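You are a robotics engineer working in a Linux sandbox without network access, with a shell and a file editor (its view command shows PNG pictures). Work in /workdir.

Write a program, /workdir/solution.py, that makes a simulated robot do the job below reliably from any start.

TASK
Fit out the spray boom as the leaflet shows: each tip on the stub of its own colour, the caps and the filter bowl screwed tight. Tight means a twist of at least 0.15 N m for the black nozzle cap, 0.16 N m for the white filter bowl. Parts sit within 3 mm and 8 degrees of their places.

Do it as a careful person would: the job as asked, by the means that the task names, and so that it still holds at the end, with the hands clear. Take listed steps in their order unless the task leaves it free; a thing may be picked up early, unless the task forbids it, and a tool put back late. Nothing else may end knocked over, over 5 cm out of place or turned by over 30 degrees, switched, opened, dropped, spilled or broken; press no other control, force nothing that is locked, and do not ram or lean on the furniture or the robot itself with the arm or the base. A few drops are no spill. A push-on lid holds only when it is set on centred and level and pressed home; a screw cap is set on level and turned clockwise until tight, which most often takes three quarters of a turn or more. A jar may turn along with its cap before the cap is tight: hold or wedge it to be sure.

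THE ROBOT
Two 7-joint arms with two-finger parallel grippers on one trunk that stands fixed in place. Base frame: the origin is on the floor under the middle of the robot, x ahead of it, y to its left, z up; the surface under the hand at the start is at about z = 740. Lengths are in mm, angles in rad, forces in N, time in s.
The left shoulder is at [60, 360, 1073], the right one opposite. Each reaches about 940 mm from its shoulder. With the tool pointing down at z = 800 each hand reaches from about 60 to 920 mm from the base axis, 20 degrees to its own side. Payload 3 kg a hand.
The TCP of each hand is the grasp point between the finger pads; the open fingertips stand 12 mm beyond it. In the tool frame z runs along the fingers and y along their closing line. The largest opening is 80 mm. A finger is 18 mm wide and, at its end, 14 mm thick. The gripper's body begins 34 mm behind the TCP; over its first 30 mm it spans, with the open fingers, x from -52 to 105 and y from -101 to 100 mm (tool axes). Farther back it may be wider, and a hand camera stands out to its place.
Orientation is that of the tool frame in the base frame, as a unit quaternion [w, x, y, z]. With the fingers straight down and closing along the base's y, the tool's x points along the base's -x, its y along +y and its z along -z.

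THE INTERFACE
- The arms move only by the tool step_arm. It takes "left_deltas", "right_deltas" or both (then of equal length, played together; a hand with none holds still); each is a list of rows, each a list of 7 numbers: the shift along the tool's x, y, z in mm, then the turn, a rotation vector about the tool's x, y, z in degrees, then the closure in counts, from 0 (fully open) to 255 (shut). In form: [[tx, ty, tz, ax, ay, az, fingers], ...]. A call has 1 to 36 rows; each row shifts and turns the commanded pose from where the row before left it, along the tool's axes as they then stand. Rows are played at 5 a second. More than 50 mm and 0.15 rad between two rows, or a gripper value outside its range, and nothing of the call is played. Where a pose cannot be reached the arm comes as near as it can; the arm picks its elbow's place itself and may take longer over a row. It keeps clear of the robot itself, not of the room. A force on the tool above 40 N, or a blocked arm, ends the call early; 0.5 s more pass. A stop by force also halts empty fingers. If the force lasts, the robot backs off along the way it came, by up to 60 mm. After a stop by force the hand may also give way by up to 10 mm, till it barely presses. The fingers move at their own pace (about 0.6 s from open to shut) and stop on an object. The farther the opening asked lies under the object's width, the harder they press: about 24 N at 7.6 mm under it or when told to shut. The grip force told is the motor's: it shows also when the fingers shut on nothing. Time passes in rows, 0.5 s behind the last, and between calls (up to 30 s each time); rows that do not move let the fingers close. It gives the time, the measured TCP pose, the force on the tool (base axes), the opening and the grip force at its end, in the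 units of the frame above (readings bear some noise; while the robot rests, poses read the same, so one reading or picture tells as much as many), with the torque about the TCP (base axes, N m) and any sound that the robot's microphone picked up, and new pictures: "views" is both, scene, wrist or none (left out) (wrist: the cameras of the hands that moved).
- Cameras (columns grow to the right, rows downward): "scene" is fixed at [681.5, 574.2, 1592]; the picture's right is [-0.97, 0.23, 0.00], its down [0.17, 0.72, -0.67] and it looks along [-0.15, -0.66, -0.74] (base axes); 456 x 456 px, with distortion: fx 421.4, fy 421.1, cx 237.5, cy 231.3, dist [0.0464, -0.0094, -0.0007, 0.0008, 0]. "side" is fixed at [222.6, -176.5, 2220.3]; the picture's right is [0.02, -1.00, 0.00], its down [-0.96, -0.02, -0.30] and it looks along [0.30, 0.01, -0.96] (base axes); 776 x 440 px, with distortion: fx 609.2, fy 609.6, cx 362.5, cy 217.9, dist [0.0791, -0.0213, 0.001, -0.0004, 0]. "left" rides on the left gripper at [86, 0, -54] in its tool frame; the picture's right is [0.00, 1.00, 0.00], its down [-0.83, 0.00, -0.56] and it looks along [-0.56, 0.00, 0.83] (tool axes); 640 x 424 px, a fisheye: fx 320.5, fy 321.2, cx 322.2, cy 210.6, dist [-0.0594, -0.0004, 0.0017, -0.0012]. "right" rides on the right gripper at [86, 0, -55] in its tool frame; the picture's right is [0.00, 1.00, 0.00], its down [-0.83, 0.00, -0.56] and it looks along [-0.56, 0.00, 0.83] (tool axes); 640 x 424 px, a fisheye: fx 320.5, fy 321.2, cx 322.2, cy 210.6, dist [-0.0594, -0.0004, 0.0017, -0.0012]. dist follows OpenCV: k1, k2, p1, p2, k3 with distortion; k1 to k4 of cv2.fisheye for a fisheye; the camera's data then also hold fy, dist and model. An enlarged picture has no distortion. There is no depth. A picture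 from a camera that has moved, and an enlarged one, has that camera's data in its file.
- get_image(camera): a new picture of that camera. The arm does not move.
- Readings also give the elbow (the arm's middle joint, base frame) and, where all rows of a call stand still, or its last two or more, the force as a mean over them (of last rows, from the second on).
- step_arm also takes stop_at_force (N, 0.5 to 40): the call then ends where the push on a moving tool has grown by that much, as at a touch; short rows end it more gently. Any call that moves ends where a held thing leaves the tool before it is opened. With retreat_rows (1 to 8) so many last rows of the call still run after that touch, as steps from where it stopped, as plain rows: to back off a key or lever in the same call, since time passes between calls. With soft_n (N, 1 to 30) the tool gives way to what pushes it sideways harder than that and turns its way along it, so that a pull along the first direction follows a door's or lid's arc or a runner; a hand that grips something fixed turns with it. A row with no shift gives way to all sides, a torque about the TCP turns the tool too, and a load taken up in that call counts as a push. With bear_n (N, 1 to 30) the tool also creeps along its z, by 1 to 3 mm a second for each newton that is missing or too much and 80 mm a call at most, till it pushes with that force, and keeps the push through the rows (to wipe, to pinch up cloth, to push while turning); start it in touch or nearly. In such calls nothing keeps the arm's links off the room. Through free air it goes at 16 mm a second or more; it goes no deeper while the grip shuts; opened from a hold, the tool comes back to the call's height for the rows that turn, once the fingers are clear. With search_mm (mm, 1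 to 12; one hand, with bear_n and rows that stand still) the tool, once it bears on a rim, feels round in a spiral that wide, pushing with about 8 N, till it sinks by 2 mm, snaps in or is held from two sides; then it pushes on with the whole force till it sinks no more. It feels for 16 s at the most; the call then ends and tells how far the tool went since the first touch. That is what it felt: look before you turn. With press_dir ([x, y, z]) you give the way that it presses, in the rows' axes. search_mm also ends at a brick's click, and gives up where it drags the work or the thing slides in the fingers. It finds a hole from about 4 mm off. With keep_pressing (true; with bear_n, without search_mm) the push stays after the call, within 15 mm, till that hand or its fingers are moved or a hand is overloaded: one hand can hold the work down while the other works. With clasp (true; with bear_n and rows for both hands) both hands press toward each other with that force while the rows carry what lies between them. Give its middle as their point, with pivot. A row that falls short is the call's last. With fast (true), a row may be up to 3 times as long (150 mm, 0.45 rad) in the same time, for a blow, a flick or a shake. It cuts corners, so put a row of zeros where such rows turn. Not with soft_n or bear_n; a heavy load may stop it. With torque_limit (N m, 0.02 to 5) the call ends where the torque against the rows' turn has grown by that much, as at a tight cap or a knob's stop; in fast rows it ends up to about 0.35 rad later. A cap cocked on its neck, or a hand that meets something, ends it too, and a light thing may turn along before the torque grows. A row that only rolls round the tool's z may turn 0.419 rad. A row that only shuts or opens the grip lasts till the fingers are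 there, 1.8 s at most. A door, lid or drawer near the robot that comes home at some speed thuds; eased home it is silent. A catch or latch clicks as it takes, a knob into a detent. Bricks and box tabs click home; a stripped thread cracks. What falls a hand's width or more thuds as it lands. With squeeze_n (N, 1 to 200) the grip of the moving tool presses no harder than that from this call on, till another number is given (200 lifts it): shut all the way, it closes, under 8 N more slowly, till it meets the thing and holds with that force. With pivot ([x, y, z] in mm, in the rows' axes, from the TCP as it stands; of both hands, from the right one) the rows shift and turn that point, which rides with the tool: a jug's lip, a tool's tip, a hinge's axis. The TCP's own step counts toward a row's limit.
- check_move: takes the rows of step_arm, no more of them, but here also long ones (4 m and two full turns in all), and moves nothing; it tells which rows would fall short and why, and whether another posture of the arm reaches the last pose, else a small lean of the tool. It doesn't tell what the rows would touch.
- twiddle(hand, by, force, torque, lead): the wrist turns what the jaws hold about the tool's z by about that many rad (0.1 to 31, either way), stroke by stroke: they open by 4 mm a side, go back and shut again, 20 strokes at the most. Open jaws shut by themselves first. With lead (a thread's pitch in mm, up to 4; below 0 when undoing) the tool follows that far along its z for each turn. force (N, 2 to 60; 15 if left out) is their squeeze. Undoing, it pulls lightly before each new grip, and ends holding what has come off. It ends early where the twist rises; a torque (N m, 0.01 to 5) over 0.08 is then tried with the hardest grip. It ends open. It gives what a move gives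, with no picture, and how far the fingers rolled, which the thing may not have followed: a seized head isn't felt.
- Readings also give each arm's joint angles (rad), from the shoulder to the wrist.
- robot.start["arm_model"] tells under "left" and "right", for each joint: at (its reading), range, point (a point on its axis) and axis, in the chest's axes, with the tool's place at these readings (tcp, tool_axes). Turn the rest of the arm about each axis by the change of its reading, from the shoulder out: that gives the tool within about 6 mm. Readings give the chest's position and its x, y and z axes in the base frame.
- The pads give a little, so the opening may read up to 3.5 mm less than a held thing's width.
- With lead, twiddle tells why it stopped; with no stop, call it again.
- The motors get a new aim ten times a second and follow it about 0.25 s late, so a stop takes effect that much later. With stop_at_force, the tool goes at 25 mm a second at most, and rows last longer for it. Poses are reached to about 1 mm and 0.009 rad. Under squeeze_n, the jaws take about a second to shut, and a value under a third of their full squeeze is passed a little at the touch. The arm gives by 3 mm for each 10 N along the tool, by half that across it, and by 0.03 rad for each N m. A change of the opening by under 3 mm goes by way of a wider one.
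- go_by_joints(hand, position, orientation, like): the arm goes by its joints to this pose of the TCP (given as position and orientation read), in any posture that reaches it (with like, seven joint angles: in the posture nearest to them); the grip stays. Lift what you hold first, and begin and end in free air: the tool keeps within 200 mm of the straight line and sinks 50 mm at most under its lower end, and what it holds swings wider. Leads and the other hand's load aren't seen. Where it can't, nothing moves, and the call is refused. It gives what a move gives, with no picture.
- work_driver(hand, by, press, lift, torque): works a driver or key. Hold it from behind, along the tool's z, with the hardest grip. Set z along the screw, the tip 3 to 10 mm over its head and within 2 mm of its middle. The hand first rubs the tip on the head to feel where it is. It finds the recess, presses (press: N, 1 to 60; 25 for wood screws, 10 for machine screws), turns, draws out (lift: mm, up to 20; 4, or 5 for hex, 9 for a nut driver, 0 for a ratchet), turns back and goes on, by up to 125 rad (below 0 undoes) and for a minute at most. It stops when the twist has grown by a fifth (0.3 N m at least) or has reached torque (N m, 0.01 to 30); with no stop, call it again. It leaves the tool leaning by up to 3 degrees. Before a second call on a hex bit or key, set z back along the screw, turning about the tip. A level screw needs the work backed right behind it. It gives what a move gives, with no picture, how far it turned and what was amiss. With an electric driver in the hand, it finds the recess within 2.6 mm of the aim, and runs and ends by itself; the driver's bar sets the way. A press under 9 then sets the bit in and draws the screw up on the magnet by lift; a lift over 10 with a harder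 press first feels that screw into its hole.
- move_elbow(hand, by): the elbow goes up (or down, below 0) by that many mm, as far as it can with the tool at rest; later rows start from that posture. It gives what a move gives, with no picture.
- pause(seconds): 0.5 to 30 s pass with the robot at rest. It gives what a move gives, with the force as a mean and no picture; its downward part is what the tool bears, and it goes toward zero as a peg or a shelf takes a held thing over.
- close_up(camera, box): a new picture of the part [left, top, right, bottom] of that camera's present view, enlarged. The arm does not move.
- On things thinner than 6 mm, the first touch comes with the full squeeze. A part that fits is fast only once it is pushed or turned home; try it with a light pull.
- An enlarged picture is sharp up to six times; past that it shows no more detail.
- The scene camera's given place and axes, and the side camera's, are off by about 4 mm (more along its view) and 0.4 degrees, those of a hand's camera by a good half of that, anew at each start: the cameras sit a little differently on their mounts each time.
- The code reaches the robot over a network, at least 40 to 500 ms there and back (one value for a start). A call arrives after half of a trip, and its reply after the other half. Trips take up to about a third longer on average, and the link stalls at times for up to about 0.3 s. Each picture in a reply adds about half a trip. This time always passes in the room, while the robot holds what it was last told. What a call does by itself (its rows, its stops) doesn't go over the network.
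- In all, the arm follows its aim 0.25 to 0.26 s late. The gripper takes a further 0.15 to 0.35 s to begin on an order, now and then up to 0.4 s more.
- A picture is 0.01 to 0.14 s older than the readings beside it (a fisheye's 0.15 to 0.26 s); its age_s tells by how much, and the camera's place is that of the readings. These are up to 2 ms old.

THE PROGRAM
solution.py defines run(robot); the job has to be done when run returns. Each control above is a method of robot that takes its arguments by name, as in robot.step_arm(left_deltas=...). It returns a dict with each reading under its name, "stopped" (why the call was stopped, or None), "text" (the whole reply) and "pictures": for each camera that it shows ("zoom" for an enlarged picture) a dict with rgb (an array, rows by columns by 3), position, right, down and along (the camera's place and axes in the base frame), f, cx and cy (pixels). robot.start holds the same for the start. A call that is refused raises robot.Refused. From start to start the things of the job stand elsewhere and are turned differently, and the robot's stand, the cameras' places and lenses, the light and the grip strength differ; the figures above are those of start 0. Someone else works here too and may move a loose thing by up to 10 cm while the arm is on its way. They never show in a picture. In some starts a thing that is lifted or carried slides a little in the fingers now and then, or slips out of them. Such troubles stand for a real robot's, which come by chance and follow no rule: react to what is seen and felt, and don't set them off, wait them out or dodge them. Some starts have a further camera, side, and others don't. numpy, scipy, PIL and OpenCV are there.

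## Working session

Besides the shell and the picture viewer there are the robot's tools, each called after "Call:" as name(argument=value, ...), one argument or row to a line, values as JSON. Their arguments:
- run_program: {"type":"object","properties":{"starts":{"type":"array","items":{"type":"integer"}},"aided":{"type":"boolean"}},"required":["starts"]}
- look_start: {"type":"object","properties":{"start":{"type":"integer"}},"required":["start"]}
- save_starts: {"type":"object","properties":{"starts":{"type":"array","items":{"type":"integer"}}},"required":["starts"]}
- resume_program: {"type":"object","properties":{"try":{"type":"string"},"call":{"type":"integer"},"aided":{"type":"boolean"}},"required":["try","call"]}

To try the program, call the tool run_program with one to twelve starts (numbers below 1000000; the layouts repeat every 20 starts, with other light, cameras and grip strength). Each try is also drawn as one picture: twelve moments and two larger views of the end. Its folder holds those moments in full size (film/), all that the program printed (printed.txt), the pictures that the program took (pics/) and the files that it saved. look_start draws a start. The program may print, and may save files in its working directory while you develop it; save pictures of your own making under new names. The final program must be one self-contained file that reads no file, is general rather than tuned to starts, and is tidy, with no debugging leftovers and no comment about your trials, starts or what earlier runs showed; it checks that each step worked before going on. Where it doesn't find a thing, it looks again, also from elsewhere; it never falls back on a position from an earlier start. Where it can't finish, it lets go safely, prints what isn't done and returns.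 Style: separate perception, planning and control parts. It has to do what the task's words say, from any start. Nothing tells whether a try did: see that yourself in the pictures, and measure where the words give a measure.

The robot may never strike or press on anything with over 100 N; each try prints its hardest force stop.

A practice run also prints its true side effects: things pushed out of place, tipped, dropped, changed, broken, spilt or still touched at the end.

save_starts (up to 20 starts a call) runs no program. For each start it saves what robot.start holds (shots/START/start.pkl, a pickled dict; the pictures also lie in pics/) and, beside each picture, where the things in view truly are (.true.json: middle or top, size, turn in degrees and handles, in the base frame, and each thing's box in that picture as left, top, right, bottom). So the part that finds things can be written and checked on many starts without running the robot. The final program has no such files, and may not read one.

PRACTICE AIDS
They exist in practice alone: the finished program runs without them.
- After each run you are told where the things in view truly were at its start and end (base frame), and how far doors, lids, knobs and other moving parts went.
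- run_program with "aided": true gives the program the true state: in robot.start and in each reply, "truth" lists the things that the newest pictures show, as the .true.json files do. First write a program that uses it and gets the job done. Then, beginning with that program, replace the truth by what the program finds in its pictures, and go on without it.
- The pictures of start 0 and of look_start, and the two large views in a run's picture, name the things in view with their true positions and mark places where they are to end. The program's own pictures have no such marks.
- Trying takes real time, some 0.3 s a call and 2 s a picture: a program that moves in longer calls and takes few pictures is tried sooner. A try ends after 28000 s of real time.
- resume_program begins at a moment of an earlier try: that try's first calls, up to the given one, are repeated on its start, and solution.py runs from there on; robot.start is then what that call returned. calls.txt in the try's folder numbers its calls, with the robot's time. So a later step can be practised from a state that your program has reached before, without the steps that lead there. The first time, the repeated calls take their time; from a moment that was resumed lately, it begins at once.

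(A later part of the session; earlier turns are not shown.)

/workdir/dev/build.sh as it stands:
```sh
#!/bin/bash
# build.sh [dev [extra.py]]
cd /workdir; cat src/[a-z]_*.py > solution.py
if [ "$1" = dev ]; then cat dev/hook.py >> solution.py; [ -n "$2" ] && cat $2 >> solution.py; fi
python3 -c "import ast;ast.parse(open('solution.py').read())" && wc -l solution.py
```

```bash
cd /workdir && wc -l src/*.py && dev/build.sh dev && ls runs | tail -15 && free -m
```

```text
  310 src/a_things.py
  463 src/b_perception.py
  416 src/c_planning.py
  179 src/d_control.py
  387 src/e_job.py
 1755 total
1816 solution.py
020_start7
020_start8
021_start8
022_start11
022_start12
022_start13
022_start14
022_start15
022_start17
022_start2
022_start3
022_start4
022_start5
022_start8
022_start9
               total        used        free      shared  buff/cache   available
Mem:            3987         379        3480          13         350        3607
Swap:              0           0           0
```

```bash
cd /workdir && cat src/a_things.py src/b_perception.py
```

```text
"""Fit out the spray boom: strainers, cores, tips, caps, filter screen and bowl.

Lengths are in mm and angles in degrees, in the base frame, unless a name says otherwise.
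The file has five parts: the things, perception, planning, control and the job itself.
"""
import heapq
from contextlib import suppress
from dataclasses import dataclass, field, replace
from functools import cached_property, lru_cache
from itertools import islice, product

import cv2
import numpy as np
from scipy.optimize import least_squares, linear_sum_assignment
from scipy.spatial.transform import Rotation
from scipy.stats import theilslopes

# ======================================================================================
# The things
# ======================================================================================

TABLE = 740.0
UP = np.array([0.0, 0.0, 1.0])


def unit(v):
    return v / np.maximum(np.linalg.norm(v, axis=-1, keepdims=True), 1e-9)


def heading(angle):
    return np.array([np.cos(np.radians(angle)), np.sin(np.radians(angle)), 0.0])


def bearing(v):
    return float(np.degrees(np.arctan2(v[1], v[0])))


def wrap(angle):
    return (angle + 180.0) % 360.0 - 180.0


class Shape:
    """A solid of revolution, given by its half section as (radius, height above the foot)."""

    GRID, BELOW = 10, 40

    def __init__(self, section, rims, walls, holds=(), lying=(90.0,), rights_from=0.0):
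        self.section = np.array(section, float)
        self.rims = rims                    # (radius, height, weight) of the sharp circles
        self.walls = walls                  # (radius, from, to, weight) of the cylinders
        self.holds = holds                  # heights down to which the fingers may hold it
        self.lying = lying                  # leans of its axis when it lies on its side
        self.rights_from = rights_from      # let go at a smaller lean, it falls on its foot
        self.radius, self.height = self.section.max(0)
        solid = np.zeros((110 * self.GRID, 30 * self.GRID), np.uint8)
        outline = (self.section + [0, self.BELOW]) * self.GRID
        cv2.fillPoly(solid, [np.round(outline).astype(np.int32)], 1)
        self.solid = cv2.erode(solid, np.ones((5, 5))).astype(bool)
        self.levels = np.arange(0.25, self.height, 0.5)
        rows = solid[((self.levels + self.BELOW) * self.GRID).astype(int)]
        self.girths = (rows * np.arange(rows.shape[1])).max(1) / self.GRID

    def contains(self, points):
        row = np.clip((points[..., 2] + self.BELOW) * self.GRID, 0, len(self.solid) - 1)
        column = np.minimum(np.hypot(points[..., 0], points[..., 1]) * self.GRID, self.solid.shape[1] - 1)
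        return self.solid[row.astype(int), column.astype(int)]

    def depth(self, axis):
        """How far the lowest point lies under the middle of the foot."""
        return float(np.max(self.section @ [np.hypot(axis[0], axis[1]), -axis[2]]))


STRAINER = Shape(
    section=[(0, 0), (4.9, 0), (4.9, 3), (4.7, 3), (4.7, 18), (6.9, 18), (6.9, 26), (3.3, 26), (3.3, 21), (0, 21)],
    rims=[(6.9, 25.9, 1), (3.3, 26, 1), (6.9, 18.2, 1), (4.9, 0.2, 1), (4.9, 3, 1)],
    walls=[(6.9, 18.5, 25.5, 1), (4.7, 3.5, 17.5, 1)],
    holds=[19.0], lying=(83.0,), rights_from=12.0)
CORE = Shape(
    section=[(1.4, 0), (6.6, 0), (6.6, 11), (5.7, 12), (1.4, 12)],
    rims=[(1.4, 12, 3), (5.7, 12, 0.7), (6.6, 11, 0.7), (6.6, 0.2, 0.7), (1.4, 0, 2)],
    walls=[(6.8, 0.5, 10.5, 1)],
    holds=[6.0], rights_from=30.0)
TIP = Shape(
    section=[(7.4, 0), (9.5, 0), (9.5, 9), (5.6, 9), (5.6, 16), (4.2, 17.3), (1.1, 17.3), (1.1, 6.5), (7.4, 6.5)],
    rims=[(1.1, 17.3, 1.5), (4.2, 17.3, 0.6), (5.6, 16, 1), (9.5, 8.8, 1), (9.5, 0.2, 1), (7.4, 0, 1)],
    walls=[(9.5, 0.5, 8.5, 1), (5.6, 9.5, 15.5, 1)],
    holds=[2.0, 10.5], lying=(121.0, 90.0), rights_from=47.0)
CAP = Shape(
    section=[(12.4, 0), (15.6, 0), (15.6, 21), (14.8, 22), (6.2, 22), (6.2, 19), (12.4, 19)],
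    rims=[(6.2, 22, 2), (15.3, 21.6, 1), (15.6, 0.3, 1), (12.4, 0, 1)],
    walls=[(15.8, 1, 20.5, 1)],
    holds=[7.5], rights_from=40.0)
SCREEN = Shape(
    section=[(7.9, 0), (10.9, 0), (10.9, 5), (10.4, 5), (10.4, 39), (10.9, 39), (10.9, 43), (9.9, 44), (7.9, 44)],
    rims=[(7.9, 44, 1), (9.9, 44, 0.7), (10.9, 43, 1), (10.9, 39, 1), (10.9, 5, 1), (10.9, 0.8, 1), (7.9, 0, 1)],
    walls=[(10.4, 6, 38, 1)],
    holds=[29.0], rights_from=18.0)
BOWL = Shape(
    section=[(17.4, 0), (21.2, 0), (21.2, 14), (20.6, 14), (20.6, 47.2), (18, 50), (0, 50), (0, 47), (17.4, 47)],
    rims=[(18, 50.2, 1), (20.6, 47.2, 1), (21, 0.5, 0.7), (17.4, 0, 1)],
    walls=[(20.6, 15, 46, 1)],
    holds=[30.0], rights_from=22.0)

# The sockets of the boom have their heights from the mouth.
STUB = Shape(
    section=[(0, -36), (22, -36), (22, -33), (12, -33), (12, -2.3), (10.75, 0), (8.1, 0), (7.3, -1), (7.3, -14), (0, -14)],
    rims=[(22, -33.4, 1), (22, -36, 0.5), (12, -33, 0.7), (10.75, 0, 1), (8.1, 0, 1), (12, -2.3, 0.7)],
    walls=[(12, -32, -12, 1)])
NECK = Shape(
    section=[(0, -38), (22, -38), (22, -17), (20, -15), (17, -15), (17, -2), (15.6, 0), (12.4, 0), (11.4, -1),
             (11.4, -10), (0, -10)],
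    rims=[(15.6, 0, 1), (12.4, 0, 1), (17, -2, 0.7), (22, -17, 0.7), (20, -15, 0.5)],
    walls=[(17, -14, -3, 0.7)])
STUB_MOUTH, NECK_MOUTH, RING = TABLE + 76, TABLE + 62, TABLE + 43
LEAD = 1.3      # of the threads, for each turn
COLOURS = ("green", "yellow", "red", "blue")


@dataclass(frozen=True)
class Kind:
    """A kind of part. The heights are those of its foot over the mouth of its socket."""
    name: str
    shape: Shape
    colour: str
    meets: float            # where it comes level with what is already there
    guided: float           # from where on it may be let go
    seat: float             # where it rests when it is let go
    tight: float = None     # where it is when it has been screwed down


KINDS = {kind.name: kind for kind in [
    *(Kind(colour + " tip", TIP, colour, 6.0, 4.2, 0.0) for colour in COLOURS),
    Kind("screen", SCREEN, "orange", 0.0, -4.0, -10.0),
    Kind("bowl", BOWL, "white", 34.0, -3.0, -7.5, tight=-12.0),
    Kind("strainer", STRAINER, "white", 0.0, -14.0, -32.0),
    Kind("core", CORE, "brass", 0.0, -2.5, -6.0),
    Kind("cap", CAP, "black", 17.5, -2.0, -6.0, tight=-10.0)]}

# The leaflet's steps, each as a list of (kind, socket).
STEPS = [[("strainer", colour) for colour in COLOURS],
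         [("core", colour) for colour in COLOURS],
         [(colour + " tip", colour) for colour in COLOURS],
         [("cap", colour) for colour in COLOURS],
         [("screen", "filter")],
         [("bowl", "filter")]]


@dataclass(eq=False)
class Pose:
    """Where a round thing is: the middle of its foot and the direction from foot to top."""
    foot: np.ndarray
    axis: np.ndarray = field(default_factory=UP.copy)

    def at(self, height):
        return self.foot + height * self.axis

    @property
    def lean(self):
        return float(np.degrees(np.arccos(np.clip(self.axis[2], -1, 1))))


@dataclass(eq=False)
class Part:
    kind: Kind
    pose: Pose
    score: float = 0.0

    @property
    def middle(self):
        return self.pose.at(self.kind.shape.height / 2)

    @property
    def floor(self):
        return self.pose.foot[2] - self.kind.shape.depth(self.pose.axis)

    def overlaps(self, other):
        return np.linalg.norm((self.middle - other.middle)[:2]) < 0.9 * (self.kind.shape.radius + other.kind.shape.radius)


def resting(shape, middle, floor, lean=0.0, direction=0.0):
    """The pose of a shape that rests on a floor, with its middle over a point."""
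    axis = np.sin(np.radians(lean)) * heading(direction) + np.cos(np.radians(lean)) * UP
    foot = np.asarray(middle, float) - axis * shape.height / 2
    foot[2] = floor + shape.depth(axis)
    return Pose(foot, axis)


@dataclass(eq=False)
class Socket:
    name: str
    shape: Shape
    mouth: np.ndarray
    fitted: set = field(default_factory=set)        # the kinds that have been let go in or on it
    turned: float = 0.0                             # how far its cap or bowl has been screwed (rad)

    @property
    def radius(self):
        return 12.0 if self.shape is STUB else 17.0


class Trouble(Exception):
    """A step did not work."""


class Hopeless(Trouble):
    """Trying again will not help."""


class Stuck(Trouble):
    """An arm does not get somewhere from where it is."""


class Dropped(Trouble):
    """A part has left the fingers."""

    def __init__(self, message, position):
        super().__init__(message)
        self.position = position


class Bench:
    """What is known of the workplace. Its own axes start at the filter neck: ahead and left.

    Obstacles are upright blocks: rows of x, y, angle, half length, half width, rounding, top.
    """

    PLATE = (0, 0, 34, 138, 0, 8)
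    FITTINGS = [(0, 0, 0, 186, 8, 32), (0, 196, 10, 8, 0, 36), (0, -196, 10, 8, 0, 36),
                (0, 117, 14, 8, 0, 39), (0, -117, 14, 8, 0, 39), (28, 0, 10, 10, 0, 35), (45, 0, 9, 0, 6, 31),
                *((ahead, left, 0, 0, 5, 13) for ahead in (-26, 26) for left in (-130, 130))]
    LEAFLET_LEAN = 30.0

    def __init__(self, stubs):
        self.sockets = {colour: Socket(colour, STUB, mouth) for colour, mouth in stubs.items()}
        self.sockets["filter"] = Socket("filter", NECK, np.r_[np.mean(list(stubs.values()), 0)[:2], NECK_MOUTH])
        self.wall = -np.inf     # how far left the wall on the right is
        self.leaflet = None     # middle of its front edge, the way it faces away, half its width
        self.boards = []
        self.rim = None         # the outline of the table
        self.bare = np.zeros((0, 3))
        self.parts = []
        self.failed = []        # poses of a hand in which a grasp did not work
        self.doubted = []       # parts that a closer look did not bear out

    @property
    def angle(self):
        mouths = sorted((socket.mouth for socket in self.sockets.values()), key=lambda mouth: mouth[1])
        return bearing(mouths[-1] - mouths[0]) - 90

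    def place(self, ahead, left, height=TABLE):
        ahead, left = np.asarray(ahead, float)[..., None], np.asarray(left, float)[..., None]
        origin = np.r_[self.sockets["filter"].mouth[:2], height]
        return origin + ahead * heading(self.angle) + left * heading(self.angle + 90)

    def _block(self, ahead, left, length, width, rounding, height):
        return [*self.place(ahead, left)[:2], self.angle, length, width, rounding, TABLE + height]

    def floors(self):
        return [self._block(*self.PLATE), *self.boards]

    def boom(self, without=None):
        blocks = [self._block(*fitting) for fitting in self.FITTINGS]
        for socket in self.sockets.values():
            x, y, z = socket.mouth
            blocks += [[x, y, 0, 0, 0, 22, RING + 1], [x, y, 0, 0, 0, socket.radius, z]]
            blocks += [[x, y, 0, 0, 0, kind.shape.radius, z + kind.seat + kind.shape.height]
                       for kind in socket.fitted if socket is not without]
        return blocks

    def obstacles(self, without=None):
        """All blocks but those of one part, or of what stands on one socket."""
        parts = [block_of(part) for part in self.parts if part is not without]
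        return np.array(self.floors() + self.boom(without) + parts)

    def floor_at(self, point, slack=0.0):
        floors = np.array(self.floors())
        return float(np.max(floors[beside(point[None], floors)[0] < slack, 6], initial=TABLE))

    def from_edge(self, point):
        """Distance of a point from the table's edge; below zero off the table."""
        return cv2.pointPolygonTest(self.rim, (float(point[0]), float(point[1])), True)

    def from_screens(self, points):
        """Distance of points from the wall and the leaflet; below zero behind them."""
        distance = (points - self.place(0, 0)) @ heading(self.angle + 90) - self.wall
        if self.leaflet is not None:
            middle, away, half_width = self.leaflet
            lean = np.radians(self.LEAFLET_LEAN)
            before = (middle - points) @ (np.cos(lean) * away - np.sin(lean) * UP)
            aside = np.abs((points - middle) @ np.cross(UP, away)) - half_width
            distance = np.minimum(distance, np.maximum(before, aside))
        return distance


def block_of(part):
    shape, pose = part.kind.shape, part.pose
    top = pose.foot[2] + shape.depth(-pose.axis)
    length = np.hypot(*pose.axis[:2]) * shape.height / 2
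    if length < 2:
        return [*part.middle[:2], 0, 0, 0, shape.radius, top]
    return [*part.middle[:2], bearing(pose.axis), length, shape.radius, 1, top]


def beside(points, blocks):
    """Level distance of each point from each block; below zero over it."""
    x, y, angle, length, width, rounding, _ = blocks.T
    dx, dy = points[:, :1] - x, points[:, 1:2] - y
    cos, sin = np.cos(np.radians(angle)), np.sin(np.radians(angle))
    u, v = np.abs(dx * cos + dy * sin) - length, np.abs(dy * cos - dx * sin) - width
    return np.hypot(np.maximum(u, 0), np.maximum(v, 0)) + np.minimum(np.maximum(u, v), 0) - rounding


# ======================================================================================
# Perception
# ======================================================================================

class View:
    """A picture with its camera; mount is the camera's calibrated offset (mm, then rad)."""

    def __init__(self, picture, mount=None):
        self.picture = picture
        self.rgb = picture["rgb"]
        self.focal = picture["f"]
        self.adjust(np.zeros(6) if mount is None else mount)

    def adjust(self, mount):
        given = Rotation.from_matrix(np.c_[self.picture["right"], self.picture["down"], self.picture["along"]])
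        self.eye = self.picture["position"] + given.apply(mount[:3])
        self.axes = (given * Rotation.from_rotvec(mount[3:])).as_matrix()

    def project(self, points):
        return pixels(self.picture, (points - self.eye) @ self.axes)

    def shows(self, points, border=3):
        uv = self.project(points)
        return ((uv >= border) & (uv < np.array(self.rgb.shape[1::-1]) - border)).all(-1)

    def point(self, uv, height):
        """The point at that height which a pixel of an enlarged picture shows."""
        ray = self.axes @ np.r_[(np.asarray(uv) - [self.picture["cx"], self.picture["cy"]]) / self.focal, 1]
        return self.eye + ray * (height - self.eye[2]) / ray[2]

    def scale(self, point):
        """Pixels to the mm at a point."""
        return float(np.linalg.norm(self.project(point + self.axes[:, 0]) - self.project(point)))


def pixels(lens, local):
    """Pixels of points given in a camera's own axes."""
    flat = local[..., :2] / np.maximum(local[..., 2:], 1e-3)
    if lens.get("model") == "fisheye":
        tangent = np.maximum(np.linalg.norm(flat, axis=-1, keepdims=True), 1e-9)
        angle = np.arctan(tangent)
        flat = flat / tangent * angle * np.polyval([*lens["dist"][::-1], 1], angle ** 2)
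< truncated lines 355-485 >
...                             rates.T @ (trust * miss) - amounts)
        pose = posed(amounts)
    return pose


def locate(view, bench, kind, near, span, enough=1.0):
    """The loose part of a kind near a point: standing, upside down or lying, as it fits best."""
    shape, pixel = kind.shape, view.project(near)
    stances = [(0.0, [(0, 0)]), *((0.04, list(product([lean], range(0, 360, 12)))) for lean in shape.lying)]
    if shape is not SCREEN:
        stances.append((0.06, [(180, 0)]))
    floors = {TABLE, *(floor[6] for floor in bench.floors())}
    best = Part(kind, None, -1.0)
    for (handicap, stance), floor in product(stances, floors):
        middle = view.point(pixel, resting(shape, near, floor, stance[0][0]).at(shape.height / 2)[2])
        if bench.floor_at(middle, -span - 6) <= floor <= bench.floor_at(middle, span + 6) and (
                best.score < enough or handicap == 0):
            pose, score = search(view, shape, [resting(shape, middle, floor, *angles) for angles in stance], span)
            part = Part(kind, pose, score - handicap)
            if not bench.floor_at(part.middle, -3) <= floor <= bench.floor_at(part.middle, 8):
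                part.score -= 0.2
            best = max(best, part, key=lambda part: part.score)
    if best.pose is not None:
        best.pose = refine(view, shape, best.pose, 2 * np.eye(3)[:2], [0.15 * UP] if 10 < best.pose.lean < 170 else [])
    return best


def locate_held(view, shape, expected, closing):
    """The pose of a part between fingers that close along a direction, and its score.

    One picture tells little of its depth and pitch, so these change only on clear evidence.
    """
    middle = expected.at(shape.height / 2)
    sight = unit(middle - view.eye)
    square = np.cross(sight, closing)
    pose, score = search(view, shape, [expected], 9, level=False)
    slid = []
    for pitch in (-45, -32, -22, -14, -7, 0, 7, 14, 22, 32, 45):
        axis = Rotation.from_rotvec(np.radians(pitch) * closing).apply(expected.axis)
        slid += [Pose(middle + depth * sight - axis * shape.height / 2, axis) for depth in (-4, 0, 4, 8)]
    other, other_score = search(view, shape, slid, 9, level=False)
    if other_score > score + 0.12:
        pose, score = other, other_score
    pose = refine(view, shape, pose, [square, closing, 0.01 * sight])
    free = refine(view, shape, pose, [square, closing, 2 * sight], [0.1 * closing])
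    if np.linalg.norm(np.cross(free.axis, expected.axis)) > 1.2 / shape.height:
        return free, score
    if abs((pose.at(shape.height / 2) - middle) @ square) > 0.9:
        return refine(view, shape, replace(pose, axis=expected.axis), [square, closing, 2 * sight]), score
    return pose, score


def locate_fitted(view, kind, socket):
    """How far the foot of a part is over the mouth of its socket; None unless it is seen upright there."""
    shape, mouth, lowest = kind.shape, socket.mouth, kind.seat if kind.tight is None else kind.tight
    cover = (TIP if shape is CAP else socket.shape, mouth)
    upright = [Pose(mouth + rise * UP) for rise in np.arange(lowest - 1, kind.meets + 1)]
    cocked = [resting(shape, mouth, mouth[2] + lowest, *angles) for angles in product((16, 26), range(0, 360, 30))]
    pose, score = search(view, shape, upright, 0.6, cover)
    if score < max(0.45, search(view, shape, cocked, 1.5, cover)[1] - 0.08):
        return None
    pose = refine(view, shape, Pose(np.r_[mouth[:2], pose.foot[2]]), np.diag([0.1, 0.1, 1.0]), cover=cover)
    if shape is STRAINER and not lighter_than_mouth(view, outline(view, shape, pose, cover)[0], socket):
        return None
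    return float(pose.foot[2] - mouth[2])


def lighter_than_mouth(view, points, socket):
    """Whether what lies within some points is lighter than the rim of a stub; its empty bore is darker."""
    brightness, outside = tints(view)[..., 2], np.ones(view.rgb.shape[:2], np.uint8)
    blot(view, outside, points)
    rim = view.project(socket.mouth + 9.4 * np.array([heading(angle) for angle in range(0, 360, 6)]))
    return not outside.all() and np.percentile(brightness[outside == 0], 75) > np.median(sample(brightness, rim[None])) + 0.15


def calibrate(sightings, sockets):
    """Offsets of the hand cameras, and the sockets' exact places, from (hand, socket, view)s."""
    hands = sorted({hand for hand, _, _ in sightings})
    mounts = {hand: np.zeros(6) for hand in hands}
    heights = np.array([socket.mouth[2] for socket in sockets])

    def apply(values):
        mounts.update(zip(hands, values[:6 * len(hands)].reshape(-1, 6)))
        for socket, mouth in zip(sockets, values[6 * len(hands):].reshape(-1, 3)):
            socket.mouth = mouth.copy()

    def misses(values):
        apply(values)
        out = [(np.array([socket.mouth[2] for socket in sockets]) - heights) / 0.15]
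        out += [mount / [3, 3, 3, 0.005, 0.005, 0.005] for mount in mounts.values()]
        for hand, socket, view, local in seen:
            view.adjust(mounts[hand])
            miss, sight = view.eye + view.axes @ local - socket.mouth, unit(view.axes @ local)
            out.append((miss - 0.8 * sight * (sight @ miss)) * 1500 / np.linalg.norm(local))
        return np.concatenate(out)

    for span in (12, 3, 2):
        seen = []
        for hand, socket, view in sightings:
            view.adjust(mounts[hand])
            pose, score = search(view, socket.shape, [Pose(socket.mouth)], span)
            if score > 0.35:
                pose = refine(view, socket.shape, pose, 3 * np.eye(3))
                seen.append((hand, socket, view, (pose.foot - view.eye) @ view.axes))
        values = np.concatenate([*mounts.values(), *(socket.mouth for socket in sockets)])
        fit = least_squares(misses, values, loss="soft_l1", f_scale=2.0, x_scale="jac")
        apply(fit.x)
    if {socket for _, socket, _, _ in seen} != set(sockets) or len(seen) < 0.7 * len(sightings):
        raise Trouble("the boom's stubs are not clear in the pictures")
    return mounts, float(np.sqrt(np.mean(fit.fun ** 2)))


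# ---- Colours: what is where on the bench

def tints(view):
    """Red and blue against green, and brightness, as logarithms."""
    red, green, blue = np.log(cv2.GaussianBlur(view.rgb, (0, 0), 1.0).astype(np.float32) + 4).transpose(2, 0, 1)
    return np.dstack([red - green, blue - green, (red + green + blue) / 3])


def table_tint(view):
    """The commonest colour of a picture that shows mostly table."""
    values = tints(view)[::4, ::4].reshape(-1, 3)
    counts, reds, blues = np.histogram2d(values[:, 0], values[:, 1], np.linspace(-0.6, 0.6, 81))
    row, column = np.unravel_index(cv2.GaussianBlur(counts, (0, 0), 1.0).argmax(), counts.shape)
    return np.array([reds[row:row + 2].mean(), blues[column:column + 2].mean()])


def colour_masks(view, tint):
    """Which pixels have which colour, judged against the table's own."""
    values = tints(view)
    few = values[::4, ::4].reshape(-1, 3)
    table = np.r_[tint, np.median(few[:, 2])]
    for _ in range(3):
        close = few[np.abs(few[:, :2] - table[:2]).max(1) < 0.06]
        if len(close) > 500:
            table = np.median(close, 0)
    red, blue, bright = (values - table).transpose(2, 0, 1)
    return {
        "table": (np.abs(red) < 0.07) & (blue > -0.11) & (blue < 0.055) & (bright > -0.8),
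        "white": (np.abs(red + 0.04) < 0.1) & (blue > 0.055) & (blue < 0.22) & (bright > -0.42),
        "black": (np.abs(red + 0.02) < 0.12) & (blue > 0.045) & (bright < -0.55),
        "wood": (np.abs(red - 0.19) < 0.1) & (blue < -0.15) & (blue > -0.45),
        "brass": (np.abs(red - 0.21) < 0.13) & (blue < -0.47) & (blue > -1.1),
        "yellow": (np.abs(red - 0.14) < 0.16) & (blue < -1.1),
        "orange": (red > 0.36) & (red < 0.9) & (blue < -0.4),
        "red": (red > 0.65) & (blue > -0.35),
        "green": (red < -0.5) & (blue < 0.05),
        "blue": (red < -0.22) & (blue > 0.5)}


def blobs(view, mask, height):
    """The patches of a mask, largest first, as (place at that height, area in square mm)."""
    mask = cv2.morphologyEx(mask.astype(np.uint8), cv2.MORPH_OPEN, np.ones((3, 3)))
    _, _, stats, centres = cv2.connectedComponentsWithStats(mask)
    places = [view.point(centre, height) for centre in centres[1:]]
    areas = [size / view.scale(place) ** 2 for size, place in zip(stats[1:, 4], places)]
    return sorted(zip(places, areas), key=lambda blob: -blob[1])


def find_stubs(pictures):
    """The mouth of each stub, roughly, from (view, masks) that show the coloured rings."""
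    stubs = {}
    for colour in COLOURS:
        found = []
        for view, masks in pictures:
            for place, area in blobs(view, masks[colour], RING)[:3]:
                if area > 450:
                    found.append(search(view, STUB, [Pose(np.r_[place[:2], STUB_MOUTH])], 14))
        pose, score = max(found, key=lambda match: match[1], default=(None, 0))
        if score < 0.3:
            raise Trouble(f"the {colour} stub is not in sight")
        stubs[colour] = pose.foot
    spread = np.linalg.svd(list(stubs.values()) - np.mean(list(stubs.values()), 0))[1]
    if spread[1] > 15 or not 230 < spread[0] < 290:
        raise Trouble("the stubs that were found do not make a boom")
    return stubs


def chart(pictures, points, names):
    """For points over the table: which of them are in sight, and which show which colours."""
    seen = np.zeros(points.shape[:2], bool)
    shown = {name: seen.copy() for name in names}
    for view, masks in pictures:
        inside = view.shows(points)
        columns, rows = np.round(view.project(points[inside])).astype(int).T
        seen |= inside
        for name in names:
            shown[name][inside] |= masks[name][rows, columns]
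    return seen, shown


def find_wall(pictures, bench):
    """How far to the right bare table is seen."""
    lefts = np.arange(-250, -900, -4.0)
    _, shown = chart(pictures, bench.place(*np.meshgrid(np.arange(-160, 60, 4.0), lefts)), ["table"])
    ends = np.flatnonzero(shown["table"].mean(1) < 0.15)
    return float(lefts[ends[0] if len(ends) else -1])


def map_bench(pictures, bench):
    """Enter the bare table, the wooden boards and the leaflet."""
    cell = 2.0
    grid = bench.place(*np.meshgrid(np.arange(-330, 440, cell), np.arange(bench.wall + 20, 660, cell)), TABLE + 10)
    _, shown = chart(pictures, grid, ["table", "wood", "white"])
    table = cv2.morphologyEx(shown["table"].astype(np.uint8), cv2.MORPH_OPEN, np.ones((3, 3)))
    bench.rim = cv2.convexHull(grid[cv2.erode(table, np.ones((9, 9))) > 0][:, :2].astype(np.float32))
    bench.bare = grid[::10, ::10][cv2.erode(table, np.ones((21, 21)), borderValue=0)[::10, ::10] > 0] - 10 * UP

    def patches(mask, least):
        mask = cv2.morphologyEx((mask & (table == 0)).astype(np.uint8), cv2.MORPH_CLOSE, np.ones((3, 3)))
        _, labels, stats, _ = cv2.connectedComponentsWithStats(cv2.morphologyEx(mask, cv2.MORPH_OPEN, np.ones((7, 7))))
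        return [labels == k for k in np.argsort(-stats[:, 4]) if k and stats[k, 4] * cell ** 2 > least]

    bench.boards = []
    for patch in patches(shown["wood"], 4000):
        (x, y), (length, width), angle = cv2.minAreaRect(grid[patch][:, :2].astype(np.float32))
        height = 20 if min(length, width) > 85 else 12
        bench.boards.append([x, y, angle, length / 2, width / 2, 0, TABLE + height])
    for patch in patches(shown["white"], 8000)[:1]:
        rows = np.flatnonzero(patch.any(1))
        front = grid[rows, patch[rows].argmax(1)]
        slope, offset, _, _ = theilslopes(front[:, 0], front[:, 1], method="joint")
        along = front[np.abs(front[:, 0] - offset - slope * front[:, 1]) < 10, 1]
        middle = (along.min() + along.max()) / 2
        bench.leaflet = (np.array([offset + slope * middle, middle, TABLE + 4]), unit(np.array([1, -slope, 0])),
                         max(np.ptp(along) / 2, 205.0) + 5)


def blot(view, free, corners):
    """Take what a convex body hides out of a mask."""
    if len(corners) > 2 and ((corners - view.eye) @ view.axes[:, 2] > 20).all():
        hull = cv2.convexHull(np.round(view.project(corners)).astype(np.int32))
        cv2.fillConvexPoly(free, hull, 0)


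def corners_of(block, margin, bottom=TABLE):
    x, y, angle, length, width, rounding, top = block
    turns = np.radians(np.arange(15, 360, 30))
    u = np.sign(np.cos(turns)) * length + (rounding + margin) * np.cos(turns)
    v = np.sign(np.sin(turns)) * width + (rounding + margin) * np.sin(turns)
    ring = np.outer(u, heading(angle)) + np.outer(v, heading(angle + 90)) + [x, y, 0]
    return np.vstack([ring + (top + margin) * UP, ring + bottom * UP])


def find_parts(view, masks, bench):
    """The loose parts that a wide picture shows."""
    free = np.ones(view.rgb.shape[:2], np.uint8)
    for block in bench.boom():
        blot(view, free, corners_of(block, 2, min(block[6], TABLE + 16)))
    if bench.leaflet is not None:
        middle, away, half_width = bench.leaflet
        rise = 200 * (UP + np.tan(np.radians(bench.LEAFLET_LEAN)) * away)
        blot(view, free, np.array([middle + side * half_width * np.cross(UP, away) + up * rise
                                   for side in (-1, 1) for up in (0, 1)]))
    parts = []
    for kind in KINDS.values():
        size = np.pi * kind.shape.radius ** 2
        for place, area in blobs(view, masks[kind.colour] & (free > 0), TABLE + 0.7 * kind.shape.height):
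            column, row = view.project(place).astype(int)
            if not 0.25 < area / size < 3.2 or not free[row, column]:
                continue
            if bench.from_screens(place) < 0 or bench.from_edge(place) < 0:
                continue
            part = locate(view, bench, kind, place, 6 + kind.shape.height / 4, enough=0.55)
            if part.score > (0.25 if kind.shape is TIP else 0.4) and coloured(view, masks, part):
                part.score -= 0.1 * sum(other.kind is kind and other.overlaps(part) for other in bench.doubted)
                parts.append(part)
                blot(view, free, corners_of(block_of(part), 1.5, part.floor))
    return parts


def coloured(view, masks, part):
    """Whether a part's colour fills much of its outline, and not its surroundings."""
    kind, inside = part.kind, np.ones(view.rgb.shape[:2], np.uint8)
    blot(view, inside, outline(view, kind.shape, part.pose)[0])
    away = cv2.distanceTransform(inside, cv2.DIST_L2, 3) / view.scale(part.middle)
    mask, around = masks[kind.colour], (away > 1.5) & (away < 4)
    least = 0.15 if kind.shape in (STRAINER, SCREEN) else 0.3
    return bool(around.any() and (away == 0).any() and mask[away == 0].mean() > mask[around].mean() + least)


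def merge_parts(parts):
    """Of several sightings of one place, keep the clearest."""
    kept = []
    for part in sorted(parts, key=lambda part: -part.score):
        if not any(part.overlaps(other) for other in kept):
            kept.append(part)
    return kept
```

```bash
cd /workdir && sed -n 40,180p src/b_perception.py
```

```text
    flat = local[..., :2] / np.maximum(local[..., 2:], 1e-3)
    if lens.get("model") == "fisheye":
        tangent = np.maximum(np.linalg.norm(flat, axis=-1, keepdims=True), 1e-9)
        angle = np.arctan(tangent)
        flat = flat / tangent * angle * np.polyval([*lens["dist"][::-1], 1], angle ** 2)
    return flat * [lens["f"], lens.get("fy", lens["f"])] + [lens["cx"], lens["cy"]]


@lru_cache(maxsize=3)
def tones(view, blur):
    """A picture, smoothed, on a scale that has about the same grain in light and shade."""
    return cv2.GaussianBlur(np.sqrt(view.rgb.astype(np.float32) + 8) * 16, (0, 0), blur)


def sample(image, uv):
    uv = uv.astype(np.float32)
    return cv2.remap(image, uv[..., 0], uv[..., 1], cv2.INTER_LINEAR, borderMode=cv2.BORDER_REPLICATE)


# ---- Shapes: finding a known solid by its edges

def outline(view, shape, pose, cover=None):
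    """The edges of a shape that the camera sees: points, tangents and weights.

    cover is (shape, point) of a solid on the same axis that hides some of it.
    """
    to_eye = view.eye - pose.foot
    front = unit(to_eye - (to_eye @ pose.axis) * pose.axis + [1e-6, 2e-6, 3e-6])
    frame = np.array([front, np.cross(pose.axis, front), pose.axis])
    eye = frame @ to_eye
    spacing = shape.radius / 12
    pieces = []
    for radius, height, weight in shape.rims:
        a = np.linspace(0, 2 * np.pi, max(16, int(2 * np.pi * radius / spacing)), endpoint=False)
        pieces.append(np.c_[radius * np.cos(a), radius * np.sin(a), height + 0 * a,
                            -np.sin(a), np.cos(a), 0 * a, weight + 0 * a])
    for radius, low, high, weight in shape.walls:
        if eye[0] > 1.5 * radius:
            x = radius ** 2 / eye[0]
            heights = np.arange(low, high, spacing * np.linalg.norm(eye) / eye[0])
            for y in np.sqrt(radius ** 2 - x ** 2) * np.array([-1, 1]):
                pieces.append(np.array([[x, y, z, 0, 0, 1, weight] for z in heights]))
    edges = np.vstack(pieces)
    rays = edges[:, None, :3] + unit(eye - edges[:, :3])[:, None] * np.geomspace(0.5, 70, 36)[:, None]
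    hidden = shape.contains(rays).any(1)
    if cover is not None:
        hidden |= cover[0].contains(rays - frame @ (cover[1] - pose.foot)).any(1)
    edges = edges[~hidden]
    return pose.foot + edges[:, :3] @ frame, edges[:, 3:6] @ frame, edges[:, 6]


def across(view, points, tangents):
    """Pixels of edge points, and the directions across the edge there."""
    uv = view.project(points)
    along = unit(view.project(points + 0.01 * tangents) - uv)
    return uv, np.c_[-along[:, 1], along[:, 0]]


def search(view, shape, poses, span, cover=None, level=True):
    """The best of some poses, each shifted by up to span, and its score (1: all edges there).

    The shift is level, or else square to the line of sight.
    """
    middle = poses[0].at(shape.height / 2)
    scale = view.scale(middle)
    zoom = min(1.5, 26 / shape.radius / scale)
    shifts = int(np.ceil(span * scale * zoom))
    half = shifts + int((np.ptp(shape.section[:, 1]) + shape.radius + 25) * scale * zoom)
    corner = view.project(middle) - half / zoom
    grid = np.dstack(np.meshgrid(*[np.arange(2 * half + 1.0)] * 2)) / zoom + corner
    patch = sample(tones(view, round(max(0.6, 0.7 / zoom), 1)), grid)
    down, right = np.gradient(patch, axis=(0, 1))
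    xx, yy, xy = (right * right).sum(2), (down * down).sum(2), (right * down).sum(2)
    slant = np.array([xx - yy, 2 * xy]) / (xx + yy + 12)
    windows = np.lib.stride_tricks.sliding_window_view(slant, (2 * shifts + 1,) * 2, (1, 2))
    best, best_score = poses[0], -1.0
    for pose in poses:
        points, tangents, weights = outline(view, shape, pose, cover)
        if len(points) < 10:
            continue
        uv, normals = across(view, points, tangents)
        x, y = np.clip(np.round((uv - corner) * zoom).astype(int) - shifts, 0, windows.shape[1] - 1).T
        wanted = np.array([normals[:, 0] ** 2 - normals[:, 1] ** 2, 2 * normals.prod(1)]) * weights / weights.sum()
        scores = np.tensordot(wanted.astype(np.float32), windows[:, y, x], 2)
        row, column = np.unravel_index(scores.argmax(), scores.shape)
        if scores[row, column] > best_score:
            centre = points.mean(0)
            plane = np.eye(3)[:2] if level else np.linalg.svd([centre - view.eye])[2][1:]
            rate = (view.project(centre + plane) - view.project(centre)).T
            step = np.linalg.solve(rate, np.array([column - shifts, row - shifts]) / zoom) @ plane
            best, best_score = Pose(pose.foot + step, pose.axis), float(scores[row, column])
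    return best, best_score


def nearest_edges(view, points, tangents, reach):
    """For model edges, the picture's edges within reach (pixels), with how sure each is."""
    uv, normals = across(view, points, tangents)
    offsets = np.arange(-np.ceil(reach) - 2, np.ceil(reach) + 3)
    profile = sample(tones(view, 1.0), uv[:, None] + normals[:, None] * offsets[:, None])
    strength = np.linalg.norm(profile[:, 2:] - profile[:, :-2], axis=2) / 2
    before, here, after = strength[:, :-2], strength[:, 1:-1], strength[:, 2:]
    peaks = ((here >= before) & (here > after)) * here * np.exp(-(offsets[2:-2] / reach) ** 2)
    pick = np.arange(len(uv)), peaks.argmax(1)
    a, b, c = before[pick], here[pick], after[pick]
    offset = offsets[2:-2][pick[1]] + np.clip(0.5 * (a - c) / np.minimum(a - 2 * b + c, -1e-6), -0.5, 0.5)
    sure = (peaks[pick] > 0) * view.shows(points) * b ** 2 / (b ** 2 + 9)
    return uv + normals * offset[:, None], normals, sure


def refine(view, shape, pose, shifts, turns=(), cover=None):
    """Fit a pose closely to the picture's edges.

    shifts (mm) and turns (rotation vectors, rad) are the ways in which it may move, each as long
    as it is likely to be off.
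    """
    shifts, turns = np.reshape(shifts, (-1, 3)), np.reshape(turns, (-1, 3))
    start, pivot = pose, pose.at(shape.height / 2)
    scale = view.scale(pivot)

    def posed(amounts):
        turn = Rotation.from_rotvec(amounts[len(shifts):] @ turns)
        return Pose(pivot + turn.apply(start.foot - pivot) + amounts[:len(shifts)] @ shifts, turn.apply(start.axis))

    amounts = np.zeros(len(shifts) + len(turns))
    for reach in np.maximum(np.array([0.09, 0.07, 0.05, 0.04, 0.04, 0.04]) * shape.radius ** 0.5 * 3 * scale, 1.5):
        points, tangents, weights = outline(view, shape, pose, cover)
        if len(points) < 10:
            break
        found, normals, sure = nearest_edges(view, points, tangents, reach)
        uv = view.project(points)
        miss = ((found - uv) * normals).sum(1)
        motions = [*shifts[:, None], *(np.cross(turn, points - pivot) for turn in turns)]
        rates = np.array([((view.project(points + 0.01 * m) - uv) * normals).sum(1) * 100 for m in motions]).T
        trust = weights * sure ** 2 / (1 + (2 * miss / reach) ** 2) / (0.3 * scale) ** 2
        amounts = amounts + np.linalg.solve((rates.T * trust) @ rates + np.eye(len(amounts)),
                                            rates.T @ (trust * miss) - amounts)
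        pose = posed(amounts)
    return pose


def locate(view, bench, kind, near, span, enough=1.0):
```

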